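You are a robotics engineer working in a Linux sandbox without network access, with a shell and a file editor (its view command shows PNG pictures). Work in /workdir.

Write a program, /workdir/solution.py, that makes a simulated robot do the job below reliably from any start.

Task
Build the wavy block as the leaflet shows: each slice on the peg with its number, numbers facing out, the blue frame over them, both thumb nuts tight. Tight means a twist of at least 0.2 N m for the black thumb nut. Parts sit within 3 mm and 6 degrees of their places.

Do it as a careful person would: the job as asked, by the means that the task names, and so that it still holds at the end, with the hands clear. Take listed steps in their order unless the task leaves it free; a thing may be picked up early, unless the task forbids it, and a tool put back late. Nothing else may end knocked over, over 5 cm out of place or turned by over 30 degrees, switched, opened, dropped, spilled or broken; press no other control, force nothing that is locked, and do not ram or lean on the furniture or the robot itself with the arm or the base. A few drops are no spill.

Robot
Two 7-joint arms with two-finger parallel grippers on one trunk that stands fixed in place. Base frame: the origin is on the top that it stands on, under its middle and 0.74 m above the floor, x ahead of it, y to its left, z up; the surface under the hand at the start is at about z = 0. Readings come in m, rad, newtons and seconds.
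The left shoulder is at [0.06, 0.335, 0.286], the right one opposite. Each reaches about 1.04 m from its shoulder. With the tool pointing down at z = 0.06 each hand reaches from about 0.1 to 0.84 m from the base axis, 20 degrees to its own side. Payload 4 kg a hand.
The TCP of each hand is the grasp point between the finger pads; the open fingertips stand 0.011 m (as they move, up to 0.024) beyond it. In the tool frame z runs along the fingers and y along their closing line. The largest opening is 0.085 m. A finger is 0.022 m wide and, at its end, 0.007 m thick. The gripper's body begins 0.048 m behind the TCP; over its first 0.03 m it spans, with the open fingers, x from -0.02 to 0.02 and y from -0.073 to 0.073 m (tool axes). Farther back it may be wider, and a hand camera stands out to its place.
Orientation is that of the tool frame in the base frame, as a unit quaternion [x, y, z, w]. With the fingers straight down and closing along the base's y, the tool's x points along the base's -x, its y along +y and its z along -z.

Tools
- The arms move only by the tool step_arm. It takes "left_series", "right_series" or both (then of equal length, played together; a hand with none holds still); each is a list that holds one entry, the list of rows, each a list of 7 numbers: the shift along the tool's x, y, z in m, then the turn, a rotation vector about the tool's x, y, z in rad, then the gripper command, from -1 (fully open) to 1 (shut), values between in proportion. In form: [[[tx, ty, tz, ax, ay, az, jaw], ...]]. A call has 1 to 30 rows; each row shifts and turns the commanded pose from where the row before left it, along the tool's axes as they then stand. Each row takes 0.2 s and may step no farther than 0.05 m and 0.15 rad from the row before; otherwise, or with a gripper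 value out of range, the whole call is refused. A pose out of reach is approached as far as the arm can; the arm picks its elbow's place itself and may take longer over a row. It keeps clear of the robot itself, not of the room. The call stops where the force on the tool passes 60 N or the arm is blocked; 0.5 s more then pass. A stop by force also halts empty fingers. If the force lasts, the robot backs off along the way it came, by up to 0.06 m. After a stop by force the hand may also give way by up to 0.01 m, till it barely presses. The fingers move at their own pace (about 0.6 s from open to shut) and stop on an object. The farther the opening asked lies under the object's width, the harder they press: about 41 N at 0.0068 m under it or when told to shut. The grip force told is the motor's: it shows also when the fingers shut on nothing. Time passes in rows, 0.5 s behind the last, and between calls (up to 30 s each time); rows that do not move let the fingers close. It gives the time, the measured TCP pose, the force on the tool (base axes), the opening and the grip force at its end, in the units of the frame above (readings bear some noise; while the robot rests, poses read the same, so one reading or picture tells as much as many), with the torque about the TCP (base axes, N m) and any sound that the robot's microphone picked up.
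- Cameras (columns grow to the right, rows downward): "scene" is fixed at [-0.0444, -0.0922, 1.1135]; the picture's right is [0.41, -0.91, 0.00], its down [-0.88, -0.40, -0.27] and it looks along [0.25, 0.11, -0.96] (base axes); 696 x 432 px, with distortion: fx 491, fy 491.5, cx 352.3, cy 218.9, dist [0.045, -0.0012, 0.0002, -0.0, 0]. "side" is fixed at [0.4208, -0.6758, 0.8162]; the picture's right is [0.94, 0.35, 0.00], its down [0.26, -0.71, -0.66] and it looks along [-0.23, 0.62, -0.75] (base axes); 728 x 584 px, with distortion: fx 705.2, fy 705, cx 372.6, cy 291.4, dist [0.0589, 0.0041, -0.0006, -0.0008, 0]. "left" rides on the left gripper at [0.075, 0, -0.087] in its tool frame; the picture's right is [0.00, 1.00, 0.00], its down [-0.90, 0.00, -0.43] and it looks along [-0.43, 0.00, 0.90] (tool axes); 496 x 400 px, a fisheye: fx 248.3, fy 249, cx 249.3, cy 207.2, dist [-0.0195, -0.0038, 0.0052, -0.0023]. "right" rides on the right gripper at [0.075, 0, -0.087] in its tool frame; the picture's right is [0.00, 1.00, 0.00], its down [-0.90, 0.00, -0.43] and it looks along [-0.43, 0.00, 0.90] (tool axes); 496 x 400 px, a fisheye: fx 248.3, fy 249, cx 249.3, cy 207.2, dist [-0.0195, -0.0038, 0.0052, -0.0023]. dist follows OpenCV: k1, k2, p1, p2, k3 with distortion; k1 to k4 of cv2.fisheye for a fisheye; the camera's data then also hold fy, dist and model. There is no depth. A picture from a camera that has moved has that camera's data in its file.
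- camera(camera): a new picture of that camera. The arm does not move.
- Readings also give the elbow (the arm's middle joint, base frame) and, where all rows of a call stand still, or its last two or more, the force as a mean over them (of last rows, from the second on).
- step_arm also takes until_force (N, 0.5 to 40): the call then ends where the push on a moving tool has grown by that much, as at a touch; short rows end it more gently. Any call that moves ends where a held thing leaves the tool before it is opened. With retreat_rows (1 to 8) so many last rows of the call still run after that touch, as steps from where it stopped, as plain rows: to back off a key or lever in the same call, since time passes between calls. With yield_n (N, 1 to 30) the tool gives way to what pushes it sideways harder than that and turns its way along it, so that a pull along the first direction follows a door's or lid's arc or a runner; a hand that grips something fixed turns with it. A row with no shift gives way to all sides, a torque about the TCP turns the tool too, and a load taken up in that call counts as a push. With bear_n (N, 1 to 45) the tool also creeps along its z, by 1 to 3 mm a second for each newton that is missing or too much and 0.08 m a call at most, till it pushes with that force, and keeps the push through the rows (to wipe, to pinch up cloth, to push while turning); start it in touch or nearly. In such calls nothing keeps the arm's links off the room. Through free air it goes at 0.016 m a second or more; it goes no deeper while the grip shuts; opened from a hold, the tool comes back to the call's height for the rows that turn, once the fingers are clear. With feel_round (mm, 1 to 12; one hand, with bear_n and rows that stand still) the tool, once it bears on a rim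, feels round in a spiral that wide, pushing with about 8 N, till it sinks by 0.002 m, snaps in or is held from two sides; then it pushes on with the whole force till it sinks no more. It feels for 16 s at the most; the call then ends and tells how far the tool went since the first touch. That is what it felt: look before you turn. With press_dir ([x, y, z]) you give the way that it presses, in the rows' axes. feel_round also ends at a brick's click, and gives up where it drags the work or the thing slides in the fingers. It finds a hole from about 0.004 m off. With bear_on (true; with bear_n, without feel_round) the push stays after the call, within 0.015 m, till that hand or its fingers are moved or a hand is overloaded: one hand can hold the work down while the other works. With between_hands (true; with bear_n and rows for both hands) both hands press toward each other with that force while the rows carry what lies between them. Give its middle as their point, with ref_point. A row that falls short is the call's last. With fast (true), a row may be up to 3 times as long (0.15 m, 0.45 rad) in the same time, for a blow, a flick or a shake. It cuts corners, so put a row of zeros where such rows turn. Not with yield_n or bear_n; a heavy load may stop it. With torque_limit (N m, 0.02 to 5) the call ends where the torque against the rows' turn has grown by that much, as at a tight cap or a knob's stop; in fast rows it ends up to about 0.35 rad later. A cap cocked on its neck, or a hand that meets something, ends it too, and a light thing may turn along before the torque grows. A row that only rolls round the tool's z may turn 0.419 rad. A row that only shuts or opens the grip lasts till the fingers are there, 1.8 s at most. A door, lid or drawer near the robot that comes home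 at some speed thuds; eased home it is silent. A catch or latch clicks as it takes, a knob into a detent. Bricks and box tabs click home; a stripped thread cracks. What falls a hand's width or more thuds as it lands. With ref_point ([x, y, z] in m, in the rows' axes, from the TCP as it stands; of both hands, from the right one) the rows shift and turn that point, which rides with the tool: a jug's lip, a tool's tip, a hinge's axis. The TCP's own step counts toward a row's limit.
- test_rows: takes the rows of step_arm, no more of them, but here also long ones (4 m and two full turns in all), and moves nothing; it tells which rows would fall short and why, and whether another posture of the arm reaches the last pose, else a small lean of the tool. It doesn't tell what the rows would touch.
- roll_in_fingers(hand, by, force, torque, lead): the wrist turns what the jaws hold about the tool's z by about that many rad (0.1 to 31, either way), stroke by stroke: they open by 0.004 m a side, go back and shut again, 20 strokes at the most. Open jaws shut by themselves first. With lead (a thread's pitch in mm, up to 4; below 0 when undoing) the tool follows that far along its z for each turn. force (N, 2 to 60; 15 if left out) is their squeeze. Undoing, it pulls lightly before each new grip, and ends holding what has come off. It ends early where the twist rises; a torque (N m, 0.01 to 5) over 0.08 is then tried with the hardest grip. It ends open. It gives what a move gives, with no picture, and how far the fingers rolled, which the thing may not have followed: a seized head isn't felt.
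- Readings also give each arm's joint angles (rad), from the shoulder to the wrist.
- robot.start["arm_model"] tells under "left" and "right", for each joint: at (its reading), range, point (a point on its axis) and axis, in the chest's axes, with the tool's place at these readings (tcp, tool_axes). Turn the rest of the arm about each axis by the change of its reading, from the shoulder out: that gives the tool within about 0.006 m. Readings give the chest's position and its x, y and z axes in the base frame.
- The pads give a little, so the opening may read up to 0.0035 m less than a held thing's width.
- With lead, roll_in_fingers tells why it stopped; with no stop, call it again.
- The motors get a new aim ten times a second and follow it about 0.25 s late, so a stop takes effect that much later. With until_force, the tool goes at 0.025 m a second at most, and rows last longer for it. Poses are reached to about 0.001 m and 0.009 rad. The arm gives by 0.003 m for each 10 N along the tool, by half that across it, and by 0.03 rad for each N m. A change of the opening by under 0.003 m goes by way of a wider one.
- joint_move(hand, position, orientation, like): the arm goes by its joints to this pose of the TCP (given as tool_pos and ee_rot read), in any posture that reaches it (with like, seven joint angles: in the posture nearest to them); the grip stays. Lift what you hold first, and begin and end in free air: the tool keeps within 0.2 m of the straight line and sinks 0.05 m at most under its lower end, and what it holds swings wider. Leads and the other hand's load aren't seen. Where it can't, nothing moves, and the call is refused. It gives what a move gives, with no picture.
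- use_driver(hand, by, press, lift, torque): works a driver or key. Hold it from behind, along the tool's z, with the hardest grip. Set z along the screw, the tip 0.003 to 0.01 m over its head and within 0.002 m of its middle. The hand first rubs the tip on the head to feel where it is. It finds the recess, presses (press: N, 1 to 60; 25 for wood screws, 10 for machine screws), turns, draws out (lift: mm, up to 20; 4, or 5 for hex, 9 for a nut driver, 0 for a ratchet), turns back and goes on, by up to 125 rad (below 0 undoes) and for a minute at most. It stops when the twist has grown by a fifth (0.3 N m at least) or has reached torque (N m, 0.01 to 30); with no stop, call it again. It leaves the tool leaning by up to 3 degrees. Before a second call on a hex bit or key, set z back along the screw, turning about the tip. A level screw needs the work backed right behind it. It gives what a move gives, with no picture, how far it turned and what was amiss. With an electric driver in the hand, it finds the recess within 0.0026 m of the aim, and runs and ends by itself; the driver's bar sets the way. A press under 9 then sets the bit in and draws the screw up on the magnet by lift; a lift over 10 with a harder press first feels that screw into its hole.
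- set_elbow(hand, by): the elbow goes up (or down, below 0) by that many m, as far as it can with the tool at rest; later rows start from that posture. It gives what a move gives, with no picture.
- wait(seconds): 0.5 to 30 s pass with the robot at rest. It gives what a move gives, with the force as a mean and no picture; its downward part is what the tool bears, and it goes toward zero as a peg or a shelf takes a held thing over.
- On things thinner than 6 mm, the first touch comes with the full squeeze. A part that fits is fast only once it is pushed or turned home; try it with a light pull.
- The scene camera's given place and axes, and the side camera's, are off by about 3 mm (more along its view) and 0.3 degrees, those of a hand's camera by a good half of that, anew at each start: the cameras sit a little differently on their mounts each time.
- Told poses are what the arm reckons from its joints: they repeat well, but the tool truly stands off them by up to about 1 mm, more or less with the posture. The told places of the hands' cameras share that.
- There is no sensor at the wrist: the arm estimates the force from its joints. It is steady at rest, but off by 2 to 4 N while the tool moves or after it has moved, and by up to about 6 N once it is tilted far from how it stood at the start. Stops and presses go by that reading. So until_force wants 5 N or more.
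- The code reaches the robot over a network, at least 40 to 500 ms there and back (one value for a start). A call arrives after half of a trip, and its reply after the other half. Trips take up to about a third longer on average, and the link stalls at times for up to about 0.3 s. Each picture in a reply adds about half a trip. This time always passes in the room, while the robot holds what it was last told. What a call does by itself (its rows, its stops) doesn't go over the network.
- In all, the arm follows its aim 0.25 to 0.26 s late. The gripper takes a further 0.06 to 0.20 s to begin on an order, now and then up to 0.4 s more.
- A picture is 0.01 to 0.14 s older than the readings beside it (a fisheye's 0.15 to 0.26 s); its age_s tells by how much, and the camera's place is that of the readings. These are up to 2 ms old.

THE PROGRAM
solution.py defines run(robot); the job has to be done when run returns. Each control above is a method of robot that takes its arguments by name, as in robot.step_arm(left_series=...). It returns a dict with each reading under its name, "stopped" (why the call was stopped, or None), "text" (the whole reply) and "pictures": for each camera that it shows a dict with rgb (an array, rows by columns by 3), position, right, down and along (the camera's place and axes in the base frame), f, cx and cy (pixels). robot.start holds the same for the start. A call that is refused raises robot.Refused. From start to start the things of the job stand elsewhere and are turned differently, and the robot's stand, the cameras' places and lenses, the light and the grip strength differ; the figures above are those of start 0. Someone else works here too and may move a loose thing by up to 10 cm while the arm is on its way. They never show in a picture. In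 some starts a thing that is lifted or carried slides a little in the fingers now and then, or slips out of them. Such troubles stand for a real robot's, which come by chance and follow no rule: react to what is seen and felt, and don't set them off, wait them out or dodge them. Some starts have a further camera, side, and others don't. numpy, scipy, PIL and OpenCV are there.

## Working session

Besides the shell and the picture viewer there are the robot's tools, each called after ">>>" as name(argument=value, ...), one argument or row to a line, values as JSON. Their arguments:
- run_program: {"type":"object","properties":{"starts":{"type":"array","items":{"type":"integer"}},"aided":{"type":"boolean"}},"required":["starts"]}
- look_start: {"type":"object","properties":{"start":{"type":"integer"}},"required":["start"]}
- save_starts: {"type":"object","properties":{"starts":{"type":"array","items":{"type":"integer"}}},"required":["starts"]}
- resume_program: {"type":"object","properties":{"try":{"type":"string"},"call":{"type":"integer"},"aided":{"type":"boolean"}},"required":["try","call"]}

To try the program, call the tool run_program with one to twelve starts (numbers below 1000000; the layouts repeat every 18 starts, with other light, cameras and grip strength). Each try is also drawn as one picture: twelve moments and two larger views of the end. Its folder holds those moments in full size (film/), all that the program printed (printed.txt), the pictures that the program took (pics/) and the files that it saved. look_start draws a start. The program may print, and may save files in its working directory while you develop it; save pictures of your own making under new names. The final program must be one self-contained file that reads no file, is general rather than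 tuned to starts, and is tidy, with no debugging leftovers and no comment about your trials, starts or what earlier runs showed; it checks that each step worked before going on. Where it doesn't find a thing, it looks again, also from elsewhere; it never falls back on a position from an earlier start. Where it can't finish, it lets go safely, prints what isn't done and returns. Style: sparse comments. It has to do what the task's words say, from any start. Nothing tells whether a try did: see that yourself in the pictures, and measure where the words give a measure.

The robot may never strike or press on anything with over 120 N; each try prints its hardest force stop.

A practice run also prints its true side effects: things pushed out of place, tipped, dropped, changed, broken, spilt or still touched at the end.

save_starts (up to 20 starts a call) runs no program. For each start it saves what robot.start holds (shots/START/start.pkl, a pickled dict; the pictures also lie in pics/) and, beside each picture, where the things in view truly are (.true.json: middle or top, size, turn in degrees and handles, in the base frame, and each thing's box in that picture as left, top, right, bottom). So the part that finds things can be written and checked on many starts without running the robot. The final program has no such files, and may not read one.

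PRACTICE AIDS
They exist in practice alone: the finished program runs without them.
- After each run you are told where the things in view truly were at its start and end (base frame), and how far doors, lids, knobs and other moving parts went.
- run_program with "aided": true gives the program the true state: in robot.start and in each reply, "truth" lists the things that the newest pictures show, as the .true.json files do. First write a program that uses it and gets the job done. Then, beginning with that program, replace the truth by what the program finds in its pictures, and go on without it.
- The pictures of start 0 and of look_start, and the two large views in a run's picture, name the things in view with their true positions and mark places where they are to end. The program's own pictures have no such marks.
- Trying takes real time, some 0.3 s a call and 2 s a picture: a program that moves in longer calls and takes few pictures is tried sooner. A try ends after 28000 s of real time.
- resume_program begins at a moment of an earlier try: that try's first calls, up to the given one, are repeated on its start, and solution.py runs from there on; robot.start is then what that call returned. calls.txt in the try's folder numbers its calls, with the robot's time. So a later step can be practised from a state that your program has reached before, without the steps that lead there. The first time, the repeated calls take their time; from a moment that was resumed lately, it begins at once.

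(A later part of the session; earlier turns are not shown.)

```bash
cd /workdir && grep -n -B25 -A25 "did not stay" runs/025_start50/log.txt | cut -c1-260 | head -120
```

```text
367-   picture p078 right (#221) cpu=46
368-     grip True off nominal [-1.3 -0.0 -0.7 | 0.1 -1.1 0.2] support 0.84 fits 1
369-     plate [0.4 0.3 -0.1 | 0.0 0.0 -0.0] support 0.93
370-     error [0.4 -0.3 90.0 | 0.0 -1.3 0.1]
371-   #222 436.2 step_arm right  p=[0.2412, -0.0658, 0.1293] F=[2.4, 1.5, 0.6] w=0.0519 q7=-2.478  
372-   #223 439.6 step_arm right {'until_force': 10} p=[0.2407, -0.0641, 0.0625] F=[1.2, 0.6, 1.0] w=0.0519 q7=-2.482  
373-   picture p079 right (#224) cpu=46
374-     grip True off nominal [-1.5 0.2 -0.8 | 0.5 -0.9 -0.2] support 0.86 fits 1
375-     plate [-0.0 -0.1 0.1 | 0.0 0.0 0.0] support 0.89
376-     error [3.0 0.1 12.9 | 0.4 0.4 -0.1]
377-   #225 441.1 step_arm right  p=[0.2407, -0.0601, 0.061] F=[2.8, 0.9, -0.6] w=0.0519 q7=-2.489  
378-   picture p080 right (#226) cpu=46
379-     grip True off nominal [-1.5 0.2 -0.8 | 0.4 -1.0 -0.1] support 0.81 fits 1
380-     plate [0.3 -0.4 -0.1 | 0.0 0.0 0.0] support 0.88
381-     error [-0.8 0.0 11.1 | -0.1 -0.2 -0.1]
382-   #227 442.6 step_arm right  p=[0.2405, -0.0617, 0.0608] F=[1.9, 1.0, 0.2] w=0.0519 q7=-2.485  
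383-   #228 444.7 step_arm right {'until_force': 9} p=[0.2408, -0.0608, 0.0489] F=[0.0, 0.9, 2.7] w=0.0519 q7=-2.482 stopped in row 5 (right hand): TOUCH's line, as far along as the tool got 
384-   picture p081 right (#229) cpu=46
385-     grip True off nominal [-1.5 0.0 -0.8 | 0.3 -1.1 -0.1] support 0.85 fits 1
386-     plate [0.0 -0.3 -0.1 | 0.0 0.0 0.0] support 0.78
387-     error [-0.6 0.4 -0.8 | 0.4 0.5 -0.1]
388-   #230 446.3 step_arm right  p=[0.241, -0.0617, 0.049] F=[0.7, 1.5, 0.1] w=0.0657 q7=-2.482  
389-   #231 447.7 step_arm right  p=[0.2407, -0.0606, 0.1395] F=[1.5, 1.7, -0.7] w=0.0657 q7=-2.499  
390-   picture p082 right (#232) cpu=46
391-     plate [0.5 0.2 -0.1 | 0.0 -0.0 -0.0] support 0.95
392:setback: the slice did not stay on its place
393-PLAN slice8(0.242,-0.055,-90) right [0.052 0.    0.    0.    0.    0.    0.02 ] final=False goal=[ 0.38   -0.1927] q=[ 0.9748  0.2767  0.      2.1497 -0.001   0.7047 -2.5365] -> [ 0.3885  0.3553  0.      2.0971 -0.      0.6892 -1.9593]
394-   #233 450.5 step_arm right  p=[0.2407, -0.0606, 0.139] F=[1.6, 1.2, 0.0] w=0.0747 q7=-2.499  
395-   #234 451.5 joint_move right  p=[0.2404, -0.061, 0.1441] F=[1.7, 0.4, 0.2] w=0.0747 q7=-2.517  
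396-   picture p083 right (#235) cpu=47
397-     follow slice8(0.241,-0.055,-90) moved [-0.1 -0.2 -0.2 | 0.1 0.1 -0.5] there=True doubt=-0.35 support 0.52
398-   #236 455.1 step_arm right {'until_force': 10} p=[0.2409, -0.061, 0.092] F=[1.4, 1.2, 1.7] w=0.0747 q7=-2.534  
399-   picture p084 right (#237) cpu=48
400-     follow slice8(0.241,-0.055,-90) moved [-0.6 0.1 -0.3 | -0.0 0.2 0.4] there=True doubt=-0.35 support 0.62
401-   #238 457.8 step_arm right {'until_force': 10} p=[0.2408, -0.0609, 0.053] F=[1.6, 0.9, 0.9] w=0.0747 q7=-2.513  
402-   picture p085 right (#239) cpu=48
403-     follow slice8(0.241,-0.055,-90) moved [0.1 -0.2 -0.7 | -0.1 0.3 -0.3] there=True doubt=-0.35 support 0.61
404-   #240 460.2 step_arm right  p=[0.2408, -0.0606, 0.0532] F=[1.5, 1.6, -0.5] w=0.0519 q7=-2.519  
405-   #241 464.6 step_arm right {'until_force': 15} p=[0.2406, -0.0604, 0.1439] F=[1.1, 0.7, 0.1] w=0.0519 q7=-2.524  
406-   #242 467.3 joint_move right  p=[0.3802, -0.1976, 0.1274] F=[2.1, 1.6, 1.1] w=0.0519 q7=-1.951  
407-   picture p086 right (#243) cpu=48
408-     grip True off nominal [-1.1 -0.0 -5.0 | 0.1 -1.5 -0.4] support 0.81 fits 4
409-   #244 474.7 step_arm right  p=[0.3801, -0.1999, 0.0572] F=[1.2, 1.1, -0.4] w=0.0519 q7=-1.871  
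410-   picture p087 right (#245) cpu=54
411-     grip True off nominal [-1.4 0.0 -5.1 | 0.2 -1.4 -0.8] support 0.81 fits 1
412-   #246 476.2 step_arm right  p=[0.3796, -0.2001, 0.0507] F=[0.5, 1.1, -0.9] w=0.0519 q7=-1.862  
413-   #247 478.3 step_arm right {'until_force': 6} p=[0.3805, -0.2, 0.0415] F=[1.5, 1.3, 0.8] w=0.0519 q7=-1.857 stopped in row 5 (right hand): TOUCH's line, as far along as the tool got 
414-   #248 479.4 step_arm right  p=[0.3805, -0.2, 0.0414] F=[2.2, 1.7, -0.4] w=0.0657 q7=-1.857  
415-   #249 481.0 step_arm right  p=[0.3802, -0.2001, 0.1318] F=[0.8, 0.2, 0.1] w=0.0657 q7=-1.871  
416-PLAN slice8(0.380,-0.193,-90) right [0.052 0.    0.    0.    0.    0.    0.02 ] final=True goal=[ 0.2403 -0.0538] q=[ 0.3885  0.3553  0.      2.0971 -0.      0.6892 -1.9593] -> [ 0.9801  0.2939  0.      2.1423 -0.0003  0.7052 -2.55  ]
417-   #250 482.3 step_arm right  p=[0.3804, -0.2001, 0.1317] F=[1.0, -0.1, 0.1] w=0.0747 q7=-1.871  
```

```bash
cd /workdir && cat src/i_job.py
```

```text
# ---------------------------------------------------------------- the job

IN_HAND = np.array([0.01, 0.003, 0.01, 0.05, 0.2, 0.05])
PLATE_PLAY = np.array([0.001, 0.001, 0.001, 0.004, 0.004, 0.004])
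PEGS = {n: pose(X * (n - 4.5) * PITCH * MM) for n in SLICES}
FRAME_SEAT = pose(Z * FOOT * MM)
NUT_SEATS = [pose(np.array([side * STUD, 0, FOOT + FRAME_HEIGHT]) * MM) for side in (-1, 1)]
# Its bevelled edges make a slice look this much farther from the camera than it is.
BEVEL = pose((-0.0008, 0, -0.0006))
# The twists are well over the 0.2 N m asked for, since the arm feels them only roughly.
NUT_SNUG, NUT_TORQUE, NUT_TIGHT, NUT_OPENING = 0.3, 0.4, 0.25, 0.034
ATTEMPTS = 12


class Changed(Trouble):
    """The thing is not where, or not what, the plan took it for."""


class Job:
    def __init__(self, robot):
        self.scene = Scene()
        self.rig = Rig(robot, self.scene)
        self.planner = Planner(self.rig)
        self.plate_for = {}
        self.tight = set()

    @property
    def plate(self):
        return self.scene.of("plate")[0]

    def build(self):
        for camera in ("scene", *HANDS):
            self.scene.see(self.rig.read(camera, self.rig.state["pictures"][camera]))
        self.search(lambda: self.scene.of("plate") and self.scene.of("leaflet"))
        if not self.scene.of("plate"):
            raise Hopeless("the base plate was not found")
        for hand in HANDS:
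            self.persist(self.calibrate, hand)
        self.search(lambda: not self.scene.missing())
        for number in SLICES:
            self.persist(self.add_slice, number)
        self.persist(self.add_frame)
        self.persist(self.add_nuts)
        for hand in HANDS:
            self.rig.line(hand, raised(self.rig.aim[hand], max(0.22 - self.rig.tool(hand)[2, 3], 0)))

    def persist(self, step, *arguments):
        for attempt in range(ATTEMPTS):
            try:
                if attempt:
                    self.free_hands()
                while self.scene.fallen:
                    self.hunt(self.scene.fallen.pop())
                return step(*arguments)
            except Trouble as trouble:
                print(f"setback: {trouble}")
        raise Hopeless("too many setbacks")

    def undone(self):
        placed = [t.number or t.kind for t in self.scene.things if t.home is not None]
        left = [f"slice {n}" for n in SLICES if n not in placed] + ["the frame"] * ("frame" not in placed)
        return left + ["a thumb nut"] * (len(NUT_SEATS) - len(self.tight))

    # Looking

    def look(self, camera, focus=None):
        picture = self.rig.picture(camera)
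        self.scene.see(picture, focus)
        return picture

    def lookouts(self):
        """Tool poses from which the hands' cameras cover the table."""
        views = [(0.3, 0.0, 0.0), (0.3, 0.9, 0.0), (0.3, -0.8, 0.0), (0.35, 0.4, np.pi), (0.35, -0.5, np.pi),
                 (0.27, 1.7, 0.0), (0.4, -1.1, 0.6), (0.3, 0.5, 1.6), (0.3, -0.4, -1.6)]
        for (radius, bearing, camera), (hand, side) in itertools.product(views, zip(HANDS, (1, -1))):
            place = self.rig.arms[hand].shoulder * (1, 1, 0) + radius * turn(Z * side * bearing) @ X
            yield hand, tool_down(place + Z * 0.3, side * (bearing + camera))

    def survey(self, near=None):
        """Pictures from one place after another, the nearest first."""
        views = list(self.lookouts())
        if near is not None:
            hand = min(HANDS, key=lambda h: np.linalg.norm(self.rig.tool(h)[:3, 3] - near))
            views.sort(key=lambda view: np.linalg.norm(view[1][:3, 3] - near))
            views[:0] = [(hand, tool_down((*near[:2], 0.2), yaw_of(self.rig.tool(hand)) + yaw)) for yaw in steps(2)]
        for hand, T in views:
            q, cost = self.rig.posture(hand, [T], (WIDEST,))
            if cost < np.inf and self.rig.try_to_go(hand, q):
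                yield self.rig.picture(hand)
                yield self.rig.picture("scene")

    def search(self, found, near=None):
        if not found():
            for picture in self.survey(near):
                self.scene.see(picture)
                if found():
                    return

    def circle(self, place):
        """Close pictures of a place from up to three sides."""
        options = {hand: [] for hand in HANDS}
        for hand, yaw, (height, back) in itertools.product(HANDS, steps(9), ((0.15, 0.02), (0.2, 0.08))):
            q, cost = self.rig.posture(hand, [tool_down((*place[:2], height), yaw) @ pose(X * back)], (WIDEST,))
            options[hand] += [(cost + 8 * back, yaw, q)] * bool(cost < np.inf)
        hand = max(HANDS, key=lambda h: sum(np.exp(-option[0]) for option in options[h]))
        pictures, sides = [], []
        for _, yaw, q in sorted(options[hand], key=lambda option: option[0]):
            if len(sides) < 3 and all(abs(wrap(yaw - side)) > 1.3 for side in sides) and self.rig.try_to_go(hand, q):
                pictures.append(self.rig.picture(hand))
                sides.append(yaw)
        return pictures

    def hunt(self, kind):
        """Looks for a thing that may have fallen or been knocked over, and closely at whatever could be it."""
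        scene, near = self.scene, self.scene.last_seen
        absent = [n for n in SLICES if all(t.number != n for t in scene.of("slice"))] or list(SLICES)
        hunt = Hunt(scene, kind, {"slice": [SLICES[n] for n in absent], "frame": [FRAME], "nut": [NUT]}[kind])
        clues, checked = [], []
        for count, picture in enumerate(self.survey(near)):
            scene.review(picture)
            clues += hunt.clues(picture)
            for merit, place in sorted(clues, key=lambda clue: -clue[0]):
                if merit > 0.78 - 0.02 * count and all(np.linalg.norm(place - other) > 0.03 for other in checked):
                    checked.append(place)
                    pictures = self.circle(place)
                    thing = len(pictures) > 1 and hunt.locate(pictures, place)
                    if thing:
                        thing.votes[[n - 1 for n in SLICES if SLICES[n] is thing.shape]] = 0.05
                        scene.things.append(thing)
                        return self.look("scene")

    def find(self, kind, number=None):
        def candidates():
            return [t for t in self.scene.of(kind) if t.loose and t.number == number]

        if not candidates():
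            self.look("scene")
            self.search(candidates, self.scene.last_seen)
        for _ in range(2):
            if not candidates():
                self.hunt(kind)
        if not candidates():
            raise Hopeless(f"{kind} {number} was not found" if number else f"no {kind} was found")
        return min(candidates(), key=lambda t: (t.astray, t.blur))

    def calibrate(self, hand):
        """Measures the plate, and the camera's seat on the hand, from four sides."""
        rig, plate, postures = self.rig, self.plate, []
        for yaw in steps(4):
            options = [plate.T @ pose((shift, 0, 0.12)) @ flat(0, 0, yaw) @ tool_down(-0.02 * X, 0) for shift in (0, 0.04, -0.04)]
            options = [rig.posture(hand, [T], (WIDEST,)) for T in options]
            postures += [q for q, cost in options if cost < np.inf][:1]
        if len(postures) < 3:
            raise Trouble(f"the {hand} hand cannot reach over the plate")
        postures.sort(key=lambda q: q[6], reverse=bool(rig.joints(hand)[6] > 0))
        rig.make_room(hand, postures)
        pictures = []
        for q in postures:
            rig.travel(hand, q)
            pictures.append(rig.picture(hand) if pictures else self.look(hand))
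        rough = flat(*plate.T[:2, 3], yaw_of(plate.T), PLATE_TOP * MM)
        T, mount, support = fit_mount(rough, pictures, self.scene.others(plate))
        if support < 0.7:
            raise Trouble(f"the {hand} camera does not see the plate clearly")
        plate.T, plate.blur, self.plate_for[hand], rig.mount[hand] = T, 0.0, T, mount
        self.look("scene")

    def adopt(self, hand):
        """The arms disagree a little on where things are; takes this one's word."""
        self.plate.T = self.plate_for[hand]
        for thing in self.scene.things:
            if thing.home is not None:
                thing.T = self.plate.T @ thing.home

    def plate_in(self, picture):
        T, support, _ = fit(PLATE, self.plate.T, [picture], PLATE_PLAY, (3, 2, 1.5), self.scene.others(self.plate))
        return T if support > 0.45 else self.plate.T

    # Taking and letting go

    def fetch(self, thing, plan):
        rig, hand, hold = self.rig, plan.hand, plan.grasp
        self.adopt(hand)
        planned, number = thing.T, thing.number
        rig.go(hand, plan.pick, hold.opening)
        self.look(hand, thing)
        shift, angle = gap(planned, thing.T)
        if thing not in self.scene.things or thing.number != number or shift > 0.02 or angle > 0.25:
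            raise Changed(f"the {thing.kind} is not as it seemed")
        if self.planner.reach(hand, thing, thing.T, hold)[1] == np.inf:
            raise Changed(f"no room for the hand at the {thing.kind}")
        fingers = hand_balls(hold.opening)
        lowest = (apply(thing.T @ hold.pose, fingers[:, :3])[:, 2] - fingers[:, 3]).min()
        top = apply(thing.T, box_rim(thing.shape.hull))[..., 2].max()
        gently = {"until_force": 10}
        for height in (min(top + 0.008 - lowest, 0.06), 0):
            if not rig.line(hand, over(thing.T @ hold.pose, height), **(gently if thing.astray or not height else {})):
                raise Trouble(f"the fingers met something over the {thing.kind}")
            planned, picture = thing.T, rig.picture(hand)
            self.scene.follow(thing, picture, True)
            shift, angle = gap(planned, thing.T)
            if thing not in self.scene.things or shift > 0.004 or angle > 0.08 + 0.2 * thing.astray:
                raise Changed(f"the {thing.kind} has moved")
        rig.grip(hand, 0)
        if abs(rig.width(hand) - hold.width) > 0.003:
            rig.grip(hand, hold.opening)
            raise Trouble(f"the fingers did not close on the {thing.kind} as they should")
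        how = {"until_force": 15} if thing.astray else {}
        thing.hand, thing.grip, thing.hold = hand, inv(hold.pose), hold
        if not rig.line(hand, over(rig.aim[hand], HOVER), **how):
            raise Trouble(f"the {thing.kind} is caught on something")

    def measure_grip(self, thing, picture):
        """Finds where the thing sits in the fingers, in case it has slid."""
        tool, best = picture.tool, (None, -1.0)
        slides = [(0, 0, 0)] + sorted(itertools.product((0, -0.005, 0.005), (0, 0.005, 0.01), (0, -0.17, 0.17)),
                                      key=lambda slide: np.count_nonzero(slide))[1:]
        for x, z, angle in slides:
            T, support, _ = fit(thing.shape, tool @ twist([x, 0, z, 0, angle, 0]) @ thing.grip, [picture], IN_HAND,
                                others=self.scene.others(thing, self.plate), axes=tool[:3, :3])
            best = max(best, (T, support - 0.06 * any((x, z, angle))), key=lambda result: result[1])
            if best[1] > 0.66:
                break
        if best[1] < 0.45:
            return False
        thing.T, thing.grip = best[0], inv(tool) @ best[0]
        return True

    def release(self, thing, T):
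        rig, hand = self.rig, thing.hand
        thing.hand, thing.T, thing.blur = None, T, 0.001
        rig.grip(hand, min(thing.hold.opening, thing.hold.width + 0.014))
        rig.line(hand, raised(rig.aim[hand], HOVER))

    def set_down(self, thing, spot, place):
        rig, hand = self.rig, thing.hand
        rig.go(hand, place)
        picture = self.look(hand)
        if rig.room_distance(apply(spot, thing.shape.balls[:, :3]), floor=-1).min() < 0.018:
            raise Changed("the free spot is taken")
        if thing.kind != "nut":
            self.measure_grip(thing, picture)
        rig.line(hand, raised(spot, 0.015) @ inv(thing.grip))
        if thing.kind != "nut":
            self.measure_grip(thing, rig.picture(hand))
        rig.line(hand, raised(spot, 0.008) @ inv(thing.grip))
        rig.line(hand, raised(rig.aim[hand], -0.012), step=0.003, until_force=6)
        self.release(thing, spot)

    def pull_clear(self, thing):
        """Draws the thing out of a tight place and finds it again; tells whether there was a way to do so."""
        rig, way = self.rig, self.planner.pull(thing)
        if way is None:
            return False
        hand, q, touch, shift = way
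        self.adopt(hand)
        rig.go(hand, q, 0)
        if rig.line(hand, drawn_back(touch, 0.012), until_force=8):
            rig.line(hand, raised(touch, -0.008), step=0.002, until_force=6)
        if rig.state["stopped"]:
            rig.line(hand, raised(rig.aim[hand], -0.001))
            rig.line(hand, pose(shift) @ rig.aim[hand], step=0.005, until_force=20)
            thing.T = pose((rig.tool(hand) - touch)[:3, 3] * (1, 1, 0)) @ thing.T
        rig.line(hand, drawn_back(rig.aim[hand]))
        self.scene.forget(thing)
        self.hunt(thing.kind)
        return True

    def free_hands(self):
        """Lifts the hands clear and sets down what they hold."""
        rig = self.rig
        for hand in HANDS:
            thing, rise = rig.held(hand), 0.13 - rig.tool(hand)[2, 3]
            rig.aim[hand] = rig.tool(hand)
            if rise > 0.02 and not rig.line(hand, over(rig.aim[hand], rise), step=0.02, until_force=15) and thing:
                self.release(thing, rig.tool(hand) @ thing.grip)
            elif thing:
                hold = thing.hold._replace(pose=inv(thing.grip))
                spot, place = self.planner.setting_down(hand, thing, hold)
                if spot is None:
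                    raise Trouble(f"no free spot for the {thing.kind}")
                self.set_down(thing, spot, place)

    def bring(self, kind, number, homes):
        """Gets the thing into a hand and over its home on the plate."""
        for _ in range(ATTEMPTS):
            thing = self.find(kind, number)
            plan = self.planner.plan(thing, homes)
            if plan is None and self.pull_clear(thing):
                continue
            plan = plan or self.planner.clearing(thing)
            home = inv(self.plate.T) @ plan.goal
            if self.take(plan):
                if plan.final:
                    self.rig.go(plan.hand, plan.place)
                    return thing, home
                self.set_down(plan.thing, plan.goal, plan.place)
        raise Trouble(f"the {kind} could not be picked up")

    def take(self, plan):
        """Tells whether the thing is in the hand; if it was not as planned, the scene is brought up to date."""
        thing, failures = plan.thing, self.planner.failures[plan.hand]
        tool = thing.T @ plan.grasp.pose
        try:
            self.fetch(thing, plan)
            return True
        except Changed as change:
            print(f"planning anew: {change}")
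            failures.append((tool, 0.2))
        except Trouble:
            failures.append((tool, 2.0))
            raise
        self.free_hands()
        if thing.astray and thing not in self.scene.things:
            self.hunt(thing.kind)
        else:
            self.look(plan.hand)
        return False

    # Fitting

    def sight(self, thing, home):
        """The thing's home as the hand's camera sees it, and the commanded tool pose in the thing's frame."""
        picture = self.rig.picture(thing.hand)
        if not self.measure_grip(thing, picture):
            raise Trouble(f"the {thing.kind} cannot be made out in the fingers")
        shift, angle = gap(inv(thing.grip), thing.hold.pose)
        if angle > 0.4 or shift > 0.015:
            raise Trouble(f"the {thing.kind} has slid too far in the fingers")
        goal = self.plate_in(picture) @ home @ (BEVEL if thing.kind == "slice" else np.eye(4))
        return goal, inv(thing.T) @ self.rig.aim[thing.hand]

    def line_up(self, thing, home, height):
        for _ in range(3):
            goal, tool = self.sight(thing, home)
            error = untwist(inv(goal @ pose(Z * height)) @ thing.T)
            self.rig.line(thing.hand, goal @ pose(Z * height) @ tool)
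            if np.linalg.norm(error[:2]) < 0.0012 and np.linalg.norm(error[3:]) < 0.02:
                break

    def press_home(self, thing, home, height):
        """Lowers the lined-up thing from the given height and tells whether it has come to sit on its home."""
        rig, hand = self.rig, thing.hand
        seated = rig.tool(hand)[2, 3] - height
        rig.line(hand, raised(rig.aim[hand], -height - 0.003), step=0.003, until_force=9)
        if rig.tool(hand)[2, 3] > seated + 0.002:
            rig.feel(hand)
        goal, _ = self.sight(thing, home)
        error = untwist(inv(goal) @ thing.T)
        return np.abs(error[:3]).max() < 0.002 and np.linalg.norm(error[3:]) < 0.06

    def seat(self, thing, home, height):
        for _ in range(4):
            self.line_up(thing, home, height)
            if self.press_home(thing, home, height):
                break
            rise = height - (inv(self.plate.T @ home) @ thing.T)[2, 3]
            self.rig.line(thing.hand, raised(self.rig.aim[thing.hand], max(rise, 0.002)))
        else:
            raise Trouble(f"the {thing.kind} does not go onto its place")
        hand = thing.hand
        self.release(thing, self.plate.T @ home)
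        picture = self.rig.picture(hand)
        goal = self.plate_in(picture) @ home
        T, support, _ = fit(thing.shape, goal, [picture], ANYHOW, others=self.scene.others(thing, self.plate))
        shift, angle = gap(goal, T)
        if support < 0.4 or shift > 0.003 or angle > 0.08:
            thing.T = T
            raise Trouble(f"the {thing.kind} did not stay on its place")
        thing.home = home

    def add_slice(self, number):
        thing, home = self.bring("slice", number, [PEGS[number]])
        goal, tool = self.sight(thing, home)
        self.rig.line(thing.hand, goal @ pose((0.004, 0, 0.08)) @ tool)
        self.rig.line(thing.hand, goal @ pose((0.003, 0, 0.013)) @ tool, until_force=10)
        self.seat(thing, home, 0.011)

    def add_frame(self):
        thing, home = self.bring("frame", None, [FRAME_SEAT])
        self.line_up(thing, home, 0.067)
        if not self.rig.line(thing.hand, raised(self.rig.aim[thing.hand], -0.041), until_force=9):
            raise Trouble("the frame does not pass over the slices")
        self.seat(thing, home, 0.026)

    # The nuts

    def measure_nut(self, nut, picture):
        shift, contrast = find_hole(picture, picture.tool @ nut.grip, (0.007, 0.007))
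        if contrast < 0.1:
            raise Trouble("the nut cannot be made out in the fingers")
        nut.grip = nut.grip @ pose(shift)
        nut.T = picture.tool @ nut.grip

    def start_nut(self, nut, home):
        """Sets the nut on its stud, turns it and tells whether the thread holds against a light pull."""
        rig, hand = self.rig, nut.hand
        tip = home @ pose(Z * (STUD_TOP - FOOT - FRAME_HEIGHT) * MM)
        rig.line(hand, self.plate.T @ tip @ pose(Z * 0.022) @ inv(nut.grip))
        for height in (0.012, 0.005):
            picture = rig.picture(hand)
            self.measure_nut(nut, picture)
            above = self.plate_in(picture) @ tip @ pose(Z * height) @ inv(nut.T) @ rig.aim[hand]
            if not rig.line(hand, above, step=0.005, until_force=8):
                raise Trouble("the nut meets something over the stud")
        rig.line(hand, raised(rig.aim[hand], -0.011), step=0.002, until_force=6)
        rig.twirl(hand, nut.grip[:3, 3])
        started = rig.tool(hand)[2, 3]
        rig.line(hand, raised(rig.aim[hand], 0.007), step=0.001, until_force=7)
        return rig.tool(hand)[2, 3] < started + 0.003

    def screw(self, nut, hand, standoff, **how):
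        """Turns the nut on its stud for a while, from a height over the frame; tells the twist at which that ended."""
        rig, place = self.rig, apply(self.plate.T @ nut.home, Z * standoff)
        rig.line(hand, tool_down(place, yaw_of(rig.tool(hand))), step=0.005, until_force=10)
        return rig.roll(hand, **how)

    def tighten(self, nut, hand):
        """Runs the nut down, then takes it deeper between the fingers and twists it with the hardest grip."""
        rig, twists = self.rig, []
        rig.grip(hand, NUT_OPENING)
        while len(twists) < 3 and not any(twists):
            twists.append(self.screw(nut, hand, 0.031, by=31, force=20, torque=NUT_SNUG, lead=1.0))
        if self.nut_height(nut, rig.picture(hand)) < 0.004:
            for torque in (NUT_TORQUE, NUT_SNUG, NUT_SNUG):
                twists.append(self.screw(nut, hand, 0.0275, by=4, force=60, torque=torque))
                if twists[-1] >= NUT_SNUG:
                    break
            if max(twists) >= NUT_TIGHT:
                self.tight.add(nut)
        rig.line(hand, raised(rig.aim[hand], HOVER))

    def nut_height(self, nut, picture):
        """How far the nut on a stud stands above the frame."""
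        seat, heights = self.plate_in(picture) @ nut.home, np.arange(-0.002, 0.011, 0.0005)
        return heights[np.argmax([find_hole(picture, raised(seat, h), (0.0003, 0.0003))[1] for h in heights])]

    def add_nuts(self):
        def started():
            return [t for t in self.scene.of("nut") if t.home is not None]

        while len(started()) < len(NUT_SEATS):
            nut, home = self.bring("nut", None, [s for s in NUT_SEATS if all(gap(t.home, s)[0] > 0.01 for t in started())])
            hand = nut.hand
            if not self.start_nut(nut, home):
                raise Trouble("the nut's thread did not catch")
            nut.hand, nut.home, nut.T = None, home, self.plate.T @ home
            self.tighten(nut, hand)
        for nut in set(started()) - self.tight:
            placings = {hand: self.planner.placing(hand, nut, [nut.home]) for hand in HANDS}
            hand = min(HANDS, key=lambda h: placings[h][0])
            self.adopt(hand)
            self.rig.go(hand, placings[hand][1], NUT_OPENING)
            self.tighten(nut, hand)
        if len(self.tight) < len(NUT_SEATS):
            raise Trouble("a nut does not get tight")


def run(robot):
    job = Job(robot)
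    for part in (job.build, job.free_hands):
        try:
            part()
        except Exception as trouble:
            print(f"giving up: {trouble}")
    print("not done: " + ", ".join(job.undone()) if job.undone() else "the block is built")
```

```bash
cd /workdir && sed -n 417,460p runs/025_start50/log.txt | cut -c1-220; ls runs/025_start50 | head -20; ls runs/025_start50/pics | head
```

```text
   #250 482.3 step_arm right  p=[0.3804, -0.2001, 0.1317] F=[1.0, -0.1, 0.1] w=0.0747 q7=-1.871  
   #251 483.5 joint_move right  p=[0.3799, -0.1971, 0.1278] F=[1.9, 0.2, 0.0] w=0.0747 q7=-1.93  
   picture p088 right (#252) cpu=54
     follow slice8(0.381,-0.193,-89) moved [0.3 0.6 -0.5 | 0.1 0.2 0.7] there=True doubt=-0.35 support 0.78
   #253 486.0 step_arm right  p=[0.3802, -0.1981, 0.0759] F=[1.6, 0.5, 1.3] w=0.0747 q7=-1.906  
   picture p089 right (#254) cpu=55
     follow slice8(0.380,-0.192,-89) moved [-0.8 -0.3 -0.4 | 0.1 0.2 0.0] there=True doubt=-0.35 support 0.81
   #255 488.8 step_arm right {'until_force': 10} p=[0.3803, -0.1977, 0.0369] F=[2.1, 0.9, 1.0] w=0.0747 q7=-1.894  
   picture p090 right (#256) cpu=55
     follow slice8(0.380,-0.192,-89) moved [-0.3 -0.3 0.1 | -0.0 -0.1 0.2] there=True doubt=-0.35 support 0.76
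   #257 491.1 step_arm right  p=[0.3804, -0.1982, 0.037] F=[2.4, 0.4, 0.8] w=0.0519 q7=-1.883  
   #258 492.5 step_arm right  p=[0.3795, -0.1979, 0.1273] F=[1.5, 1.2, -1.2] w=0.0519 q7=-1.92  
   #259 495.3 joint_move right  p=[0.2401, -0.0586, 0.1395] F=[1.7, 0.1, -0.1] w=0.0519 q7=-2.534  
   picture p091 right (#260) cpu=55
     grip True off nominal [0.4 -0.1 -0.9 | 0.1 -1.6 -0.1] support 0.82 fits 1
     plate [0.5 0.1 -0.2 | 0.0 -0.0 -0.0] support 0.93
     error [-0.4 -1.0 89.4 | 0.1 -1.2 -0.1]
   #261 496.7 step_arm right  p=[0.241, -0.0644, 0.1305] F=[1.0, 1.6, 0.0] w=0.0519 q7=-2.501  
   #262 500.2 step_arm right {'until_force': 10} p=[0.2414, -0.0639, 0.0628] F=[1.4, 0.9, 0.8] w=0.0519 q7=-2.48  
   picture p092 right (#263) cpu=55
     grip True off nominal [0.5 -0.3 -0.7 | 0.1 -1.4 0.0] support 0.81 fits 1
     plate [0.1 -0.4 0.1 | 0.0 -0.0 0.1] support 0.90
     error [4.6 0.5 13.4 | -0.0 -0.0 0.0]
   #264 501.6 step_arm right  p=[0.2409, -0.0583, 0.0608] F=[1.5, 0.6, 0.6] w=0.0519 q7=-2.489  
   picture p093 right (#265) cpu=55
     grip True off nominal [0.3 -0.2 -1.0 | -0.0 -1.6 0.0] support 0.82 fits 1
     plate [0.1 -0.3 -0.1 | 0.0 0.0 0.0] support 0.91
     error [-1.0 0.1 10.6 | -0.1 -0.2 0.0]
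   #266 503.0 step_arm right  p=[0.241, -0.0598, 0.061] F=[2.2, 1.1, 0.6] w=0.0519 q7=-2.487  
   #267 504.8 step_arm right {'until_force': 9} p=[0.241, -0.0594, 0.0491] F=[0.4, -0.1, 6.2] w=0.0519 q7=-2.484  
   picture p094 right (#268) cpu=55
     grip True off nominal [0.2 0.0 -1.1 | 0.2 -1.6 -0.0] support 0.80 fits 1
     plate [0.1 -0.2 -0.1 | 0.0 -0.0 0.0] support 0.78
     error [-0.3 0.5 -0.8 | 0.3 -0.1 0.0]
   #269 506.8 step_arm right  p=[0.2411, -0.0594, 0.0491] F=[1.5, 0.7, 0.3] w=0.0657 q7=-2.48  
   #270 508.4 step_arm right  p=[0.2406, -0.0599, 0.1376] F=[2.3, 0.4, 0.1] w=0.0657 q7=-2.496  
   picture p095 right (#271) cpu=55
     plate [0.6 0.2 -0.1 | 0.0 0.0 0.0] support 0.95
SEATED slice8(0.240,-0.054,-90) support 0.74
PLAN frame(0.377,0.045,91) right [ 0.0756  3.1416  0.      0.     -0.02    0.      0.    ] final=True goal=[0.2403 0.0113] q=[ 0.8388  0.614   0.      1.6927 -0.0008  0.8324 -2.3976] -> [ 1.056   0.3926  0.      2.0282 -
   #272 510.2 step_arm right  p=[0.2407, -0.0597, 0.1372] F=[2.6, 0.4, 0.9] w=0.0852 q7=-2.496  
   #273 512.5 joint_move right  p=[0.3769, 0.0248, 0.1089] F=[1.8, 1.4, 1.0] w=0.0852 q7=-2.368  
   picture p096 right (#274) cpu=56
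     follow frame(0.377,0.044,91) moved [-1.1 0.2 0.5 | -0.0 0.2 -0.0] there=True support 0.82
calls.txt
film
film.png
log.txt
p001.pkl
p002.pkl
p003.pkl
p004.pkl
p005.pkl
p006.pkl
p007.pkl
p008.pkl
p009.pkl
p010.pkl
p011.pkl
p012.pkl
p013.pkl
p014.pkl
p015.pkl
p016.pkl
000_left.json
000_left.png
000_right.json
000_right.png
000_scene.json
000_scene.png
000_side.json
000_side.png
003_left.json
003_left.png
```

```bash
cd /workdir && cat dev.py && ls runs/025_start50/pics | sed -n 160,175p; cat src/d_fit.py
```

```text
import pickle,glob,json,sys,os,time
for f in sorted(glob.glob('/workdir/src/[a-y]_*.py')): exec(compile(open(f).read(),f,'exec'))
from mont import mont,nat
np.set_printoptions(precision=4,suppress=True,linewidth=170)
def virt(v,target,half,n=300,up=Z):
    a=unit(np.array(target)-v.eye); d=np.linalg.norm(np.array(target)-v.eye)
    r=unit(np.cross(a,up)); dn=np.cross(a,r); g=np.linspace(-half,half,n)
    P=np.array(target)+g[None,:,None]*r+g[:,None,None]*dn
    uv=v.project(P).astype(np.float32)
    im=cv2.remap(v.rgb,uv[...,0],uv[...,1],cv2.INTER_CUBIC)[:,:,::-1]
    def proj(Q):
        Q=np.asarray(Q,float)-v.eye; Q=Q*d/(Q@a)[...,None]
        return (np.stack([Q@r,Q@dn],-1)+half)/(2*half)*(n-1)
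    return np.ascontiguousarray((255*(im/255.)**0.8).astype(np.uint8)),proj
def truth(st):
    T={}
    for p in glob.glob(f'/workdir/shots/{st}/pics/*.true.json'):
        for t in json.load(open(p))['things']: T[(t['name'],tuple(t['centre']))]=t
    return list(T.values())
def loadp(f):
    r=pickle.load(open(f,'rb')); p=Picture(r['data'],r['balls'],r['hand']); p.T=r['T']; p.rec=r; p.name=f.split('/')[-1][:-4]
    return p
def run_dir(n): return glob.glob(f'/workdir/runs/{int(n):03d}_*')[0]
def pics(n,*ks): 
    fs=sorted(glob.glob(run_dir(n)+'/p*.pkl')) if not ks else [run_dir(n)+f'/p{k:03d}.pkl' for k in ks]
    return [loadp(f) for f in fs]
def overlay(v,items,target=None,half=0.05,n=400,reach=2,up=Z):
    if target is not None: im,proj=virt(v,target,half,n,up)
    else:
        S=n/v.width; im=cv2.resize((255*(v.rgb[:,:,::-1]/255.)**0.7).astype(np.uint8),None,fx=S,fy=S,interpolation=cv2.INTER_CUBIC); proj=lambda Q:(v.project(Q)+.5)*S-.5
    for shape,T in items:
        e=v.edges(shape,T,reach,[o for o in items if o[1] is not T])
        if not len(e.index): continue
        for u,f,o in zip(proj(apply(T,e.points)),e.found,e.offset):
            cv2.circle(im,tuple(np.int32(np.round(u))),1,(0,255,0) if f>0.3 and abs(o)<0.7 else (0,0,255),-1)
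    return im
SH={'plate':PLATE,'leaflet':LEAFLET,'frame':FRAME,'nut':NUT}
def things_of(rec):
    out=[]
    for d in rec['things']:
        t=Thing(d['kind'],SLICES[d['shape']] if d['kind']=='slice' else SH[d['kind']],d['T'])
        t.number,t.hand,t.grip,t.home,t.blur,t.votes=d['number'],d['hand'],d['grip'],d['home'],d['blur'],d['votes']
        t.hold=d['hold'] and Grasp(*(*d['hold'],np.eye(4))[:6]); out.append(t)
    return out
def P(run,st,k):
    p=loadp(f'/workdir/runs/{int(run):03d}_start{st}/p{k:03d}.pkl'); p.things=things_of(p.rec); p.held=next((t for t in p.things if t.hand),None); return p
def ov(p,n=640,kinds=('slice','frame','nut','plate')):
    return overlay(p,[(t.shape,t.T) for t in p.things if t.kind in kinds],n=n)
def mm(T):
    v=untwist(T); return f'[{v[0]*1e3:.1f} {v[1]*1e3:.1f} {v[2]*1e3:.1f} | {np.degrees(v[3]):.1f} {np.degrees(v[4]):.1f} {np.degrees(v[5]):.1f}]'
261_right.png
263_right.json
263_right.png
266_right.json
266_right.png
269_right.json
269_right.png
272_right.json
272_right.png
274_right.json
274_right.png
277_right.json
277_right.png
281_right.json
281_right.png
283_right.json
# ---------------------------------------------------------------- fitting a part's edges to pictures

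GAMMA = 2.2


def behind_boxes(eye, points, boxes, grow, beyond=False):
    """Whether the sight line from the eye to each point, or on beyond it, passes through one of the boxes."""
    way = (points - eye)[:, None, None]
    hits = (np.stack([boxes[:, 0] - grow, boxes[:, 1] + grow], 1) - eye) / np.where(np.abs(way) < 1e-9, 1e-9, way)
    enter, leave = hits.min(2).max(-1), hits.max(2).min(-1)
    return ((enter < leave) & (leave > 0) & ((enter < 1) | beyond)).any(1)


def behind_balls(eye, points, balls):
    way = points - eye
    length = np.linalg.norm(way, axis=1, keepdims=True)
    to_ball = balls[:, :3] - eye
    ahead = (way / length) @ to_ball.T
    along = np.clip(ahead, 0, length)
    return ((to_ball ** 2).sum(1) - 2 * along * ahead + along ** 2 < balls[:, 3] ** 2).any(1)


def ramp(value, low, high):
    return np.clip((value - low) / (high - low), 0, 1)


def colour_maps(rgb):
    """How much each pixel looks like each kind of thing, judged against the green table."""
    red, green, blue = np.moveaxis(np.log(cv2.GaussianBlur(rgb.astype(np.float32), (0, 0), 0.7) + 8), 2, 0)
    tones = np.stack([green - (red + blue) / 2, blue - red, (red + green + blue) / 3])
    table = (tones[0] > 0.12) & (tones[2] > 3.7)
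    usual = np.median(tones[:, table], axis=1) if table.sum() > 2000 else np.array([0.19, 0.05, 4.6])
    greenness, blueness, light = tones - usual.astype(np.float32)[:, None, None]
    maps = {"blue": ramp(blueness, 0.2, 0.35), "red": red - green}
    greenness += 0.5 * np.minimum(blueness, 0) + 0.12 * np.clip(light, 0, 0.25)
    maps["table"] = ramp(greenness, -0.095, -0.055) * (1 - maps["blue"]) * (blueness > -0.3)
    maps["other"] = other = (1 - maps["table"]) * (1 - maps["blue"])
    maps["pale"], maps["dark"] = other * ramp(light, -0.95, -0.7), other * ramp(-light, 0.1, 0.35)
    maps["dull"], maps["wood"] = other * ramp(-light, -0.1, 0.1), other * ramp(light - 4 * blueness, 0, 0.25)
    return maps


def box_rim(boxes):
    """Points along the twelve edges of each box."""
    steps = np.array([p for p in itertools.product(np.linspace(0, 1, 5), repeat=3) if np.isin(p, (0, 1)).sum() > 1])
    return boxes[:, :1] + steps * (boxes[:, 1:] - boxes[:, :1])


class Picture(View):
    def __init__(self, picture, balls, hand=None):
        super().__init__(picture)
        self.hand, self.tool = hand, self.told @ inv(CAMERA_IN_TOOL)
        self.balls = balls[np.linalg.norm(balls[:, :3] - self.eye, axis=1) > balls[:, 3] + 0.002]
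        self.light = cv2.GaussianBlur((self.rgb.astype(np.float32) / 255) ** GAMMA, (0, 0), 0.6)
        self.colours = colour_maps(self.rgb)

    def pixel_size(self, point):
        return np.linalg.norm(point - self.eye) / self.focal[0]

    def cover(self, area, rims):
        for rim in rims:
            if (unit(rim - self.eye) @ self.T[:3, 2]).max() > 0.5:
                cv2.fillConvexPoly(area, cv2.convexHull(np.round(self.project(rim)).astype(np.int32)), 0)
        return area

    def past_robot(self):
        area = np.zeros((self.height, self.width), np.uint8)
        area[3:-3, 3:-3] = 1
        if self.fisheye:
            area &= cv2.circle(0 * area, tuple(self.centre.astype(int).tolist()), int(self.focal[0] * 0.97), 1, -1)
        way = self.balls[:, :3] - self.eye
        far, radius = np.linalg.norm(way, axis=1), self.balls[:, 3]
        across = unit(np.cross(way, (0.1, 0.7, 0.7)))
        angle = np.linspace(0, 2 * np.pi, 12, endpoint=False)[:, None, None]
        spokes = np.cos(angle) * across + np.sin(angle) * np.cross(unit(way), across)
        rims = self.balls[:, :3] + spokes * (radius * far / np.sqrt(far ** 2 - radius ** 2))[:, None]
        return self.cover(area, rims.swapaxes(0, 1))

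    def open_area(self, others=()):
        """1 where neither the robot nor one of the other things stands in the picture."""
        area = self.past_robot.copy()
        for shape, T in others:
            grow = 0.001 + self.pixel_size(T[:3, 3]) * (1.5 if self.hand else 3)
            self.cover(area, apply(T, box_rim(shape.hull + [[-grow], [grow]])))
        return area

    def sample(self, image, points):
        uv = np.clip(np.round(self.project(points)), 0, [self.width - 1, self.height - 1]).astype(int)
        return image[uv[..., 1], uv[..., 0]]

    def shows(self, points, others=()):
        uv = self.project(points)
        ahead = unit(points - self.eye) @ self.T[:3, 2]
        seen = (uv > 4).all(1) & (uv < [self.width - 5, self.height - 5]).all(1) & (ahead > 0.56)
        seen &= ~behind_balls(self.eye, points, self.balls)
        for shape, T in others:
            back = inv(T)
            seen &= ~behind_boxes(apply(back, self.eye), apply(back, points), shape.hull, 0.001)
        return seen

    def edges(self, shape, T, reach, others=()):
        """Looks across each visible edge point of the shape for the nearest strong step in the picture."""
        eye = apply(inv(T), self.eye)
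        sight = unit(eye - shape.points)
        a, b = (sight * shape.face_a).sum(1), (sight * shape.face_b).sum(1)
        seen = (np.maximum(a, b) > 0.08) & ~behind_boxes(eye, shape.points, shape.boxes, -0.0004)
        seen &= self.shows(apply(T, shape.points), others)
        index = np.flatnonzero(seen & (shape.weight > 0))
        points = shape.points[index]
        if not len(index):
            return Edges(self, index, points, *np.zeros((2, 0, 2)), *np.zeros((3, 0)))
        uv = self.project(apply(T, points))
        along = unit(self.project(apply(T, points + 1e-4 * shape.along[index])) - uv)
        normal = np.c_[along[:, 1], -along[:, 0]]
        steps = np.arange(-reach - 1.5, reach + 1.6, 0.5)
        profile = 0
        for side in (-1.0, 0.0, 1.0):
            at = (uv[:, None] + steps[:, None] * normal[:, None] + side * along[:, None]).astype(np.float32)
            profile = profile + cv2.remap(self.light, at[..., 0], at[..., 1], cv2.INTER_CUBIC,
                                          borderMode=cv2.BORDER_REPLICATE) / 3
        slope, steps = (profile[:, 3:] - profile[:, :-3]) / 1.5, (steps[3:] + steps[:-3]) / 2
        mean = (profile[:, 3:] + profile[:, :-3]) / 2 + 0.1 ** GAMMA
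        grey = slope.mean(2)
        tint = slope - mean * (grey / mean.mean(2))[..., None]
        strength = np.sqrt(grey ** 2 + 4 * (tint ** 2).sum(2))
        strength[grey * shape.polarity[index, None] < 0] = 0
        gain = 180 / GAMMA * np.maximum(mean.mean(2), 1e-3) ** (0.5 / GAMMA - 1)
        middle = strength[:, 1:-1]
        peaks = (middle >= strength[:, :-2]) & (middle > strength[:, 2:])
        liking = peaks * np.sqrt(np.minimum(middle * gain[:, 1:-1], 40)) * np.exp(-0.5 * (steps[1:-1] / (0.7 * reach)) ** 2)
        best, row = liking.argmax(1), np.arange(len(index))
        before, at, after = (strength[row, best + i] for i in range(3))
        offset = steps[best + 1] + 0.25 * (before - after) / np.minimum(before - 2 * at + after, -1e-9)
        found = np.clip((at * gain[row, best + 1] - 2.0) / 6, 0, 1) * (liking[row, best] > 0)
        offset = np.where(found > 0, offset, 0)
        return Edges(self, index, points, normal, uv + offset[:, None] * normal, found, shape.weight[index], offset)


class Edges:
    def __init__(self, picture, index, points, normal, pixels, found, weight, offset):
        self.picture, self.index, self.points, self.normal, self.pixels = picture, index, points, normal, pixels
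        self.found, self.weight, self.offset = found, weight, offset

    def miss(self, T):
        return ((self.picture.project(apply(T, self.points)) - self.pixels) * self.normal).sum(1)


def descend(residuals, weights, tolerance, start, spread, rounds=2):
    """Robust Gauss-Newton steps; each unknown is drawn toward zero with the given spread."""
    x = start
    for _ in range(rounds):
        r = residuals(x)
        J = np.array([(residuals(x + step) - r) / 1e-5 for step in 1e-5 * np.eye(len(x))])
        w = weights / (1 + (r / tolerance) ** 2) ** 2
        x = x - np.linalg.solve((J * w) @ J.T + np.diag(spread ** -2.0), (J * w) @ r + x / spread ** 2)
    return x


def support(edges, T):
    """The share of the visible edge points that lie on an edge of the picture, and how many there are."""
    weight = sum(e.weight.sum() for e in edges)
    hits = sum((e.weight * e.found * np.exp(-(e.miss(T) / 0.9) ** 2)).sum() for e in edges)
    return hits / (weight + 3), weight


ON_TABLE = np.array([0.02, 0.02, 0.0006, 0.006, 0.006, 0.3])
ANYHOW = np.array([0.01, 0.01, 0.01, 0.2, 0.2, 0.2])


def fit(shape, T, pictures, spread, reaches=(5, 3, 2, 1.5), others=(), axes=None):
    """The pose near T at which the shape's edges lie best on the pictures, with its support."""
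    anchor = pose(apply(T, shape.middle), axes)
    local, x = inv(anchor) @ T, np.zeros(6)
    for reach in reaches:
        edges = [p.edges(shape, T, reach, others) for p in pictures]

        def residuals(y):
            moved = anchor @ twist(y) @ local
            return np.concatenate([e.miss(moved) for e in edges])

        x = descend(residuals, np.concatenate([e.found * e.weight for e in edges]), 0.4 * reach, x, spread)
        T = anchor @ twist(x) @ local
    return T, *support(edges, T)


def fit_mount(T, pictures, others):
    """The plate's pose and the hand camera's true seat on its mount, from pictures taken at several turns."""
    x, start = np.zeros(12), T
    spread = np.array([0.01, 0.01, 0.0002, 0.001, 0.001, 0.05, 0.002, 0.002, 0.002, 0.002, 0.002, 0.002])

    def place(y):
        for p in pictures:
            p.T = p.told @ twist(y[6:])
        return start @ twist(y[:6])

    for reach in (7, 5, 3, 2, 1.5, 1.5):
        edges = [p.edges(PLATE, place(x), reach, others) for p in pictures]

        def residuals(y):
            moved = place(y)
            return np.concatenate([e.miss(moved) for e in edges])

        x = descend(residuals, np.concatenate([e.found * e.weight for e in edges]), 0.4 * reach, x, spread)
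    return place(x), twist(x[6:]), support(edges, place(x))[0]
```

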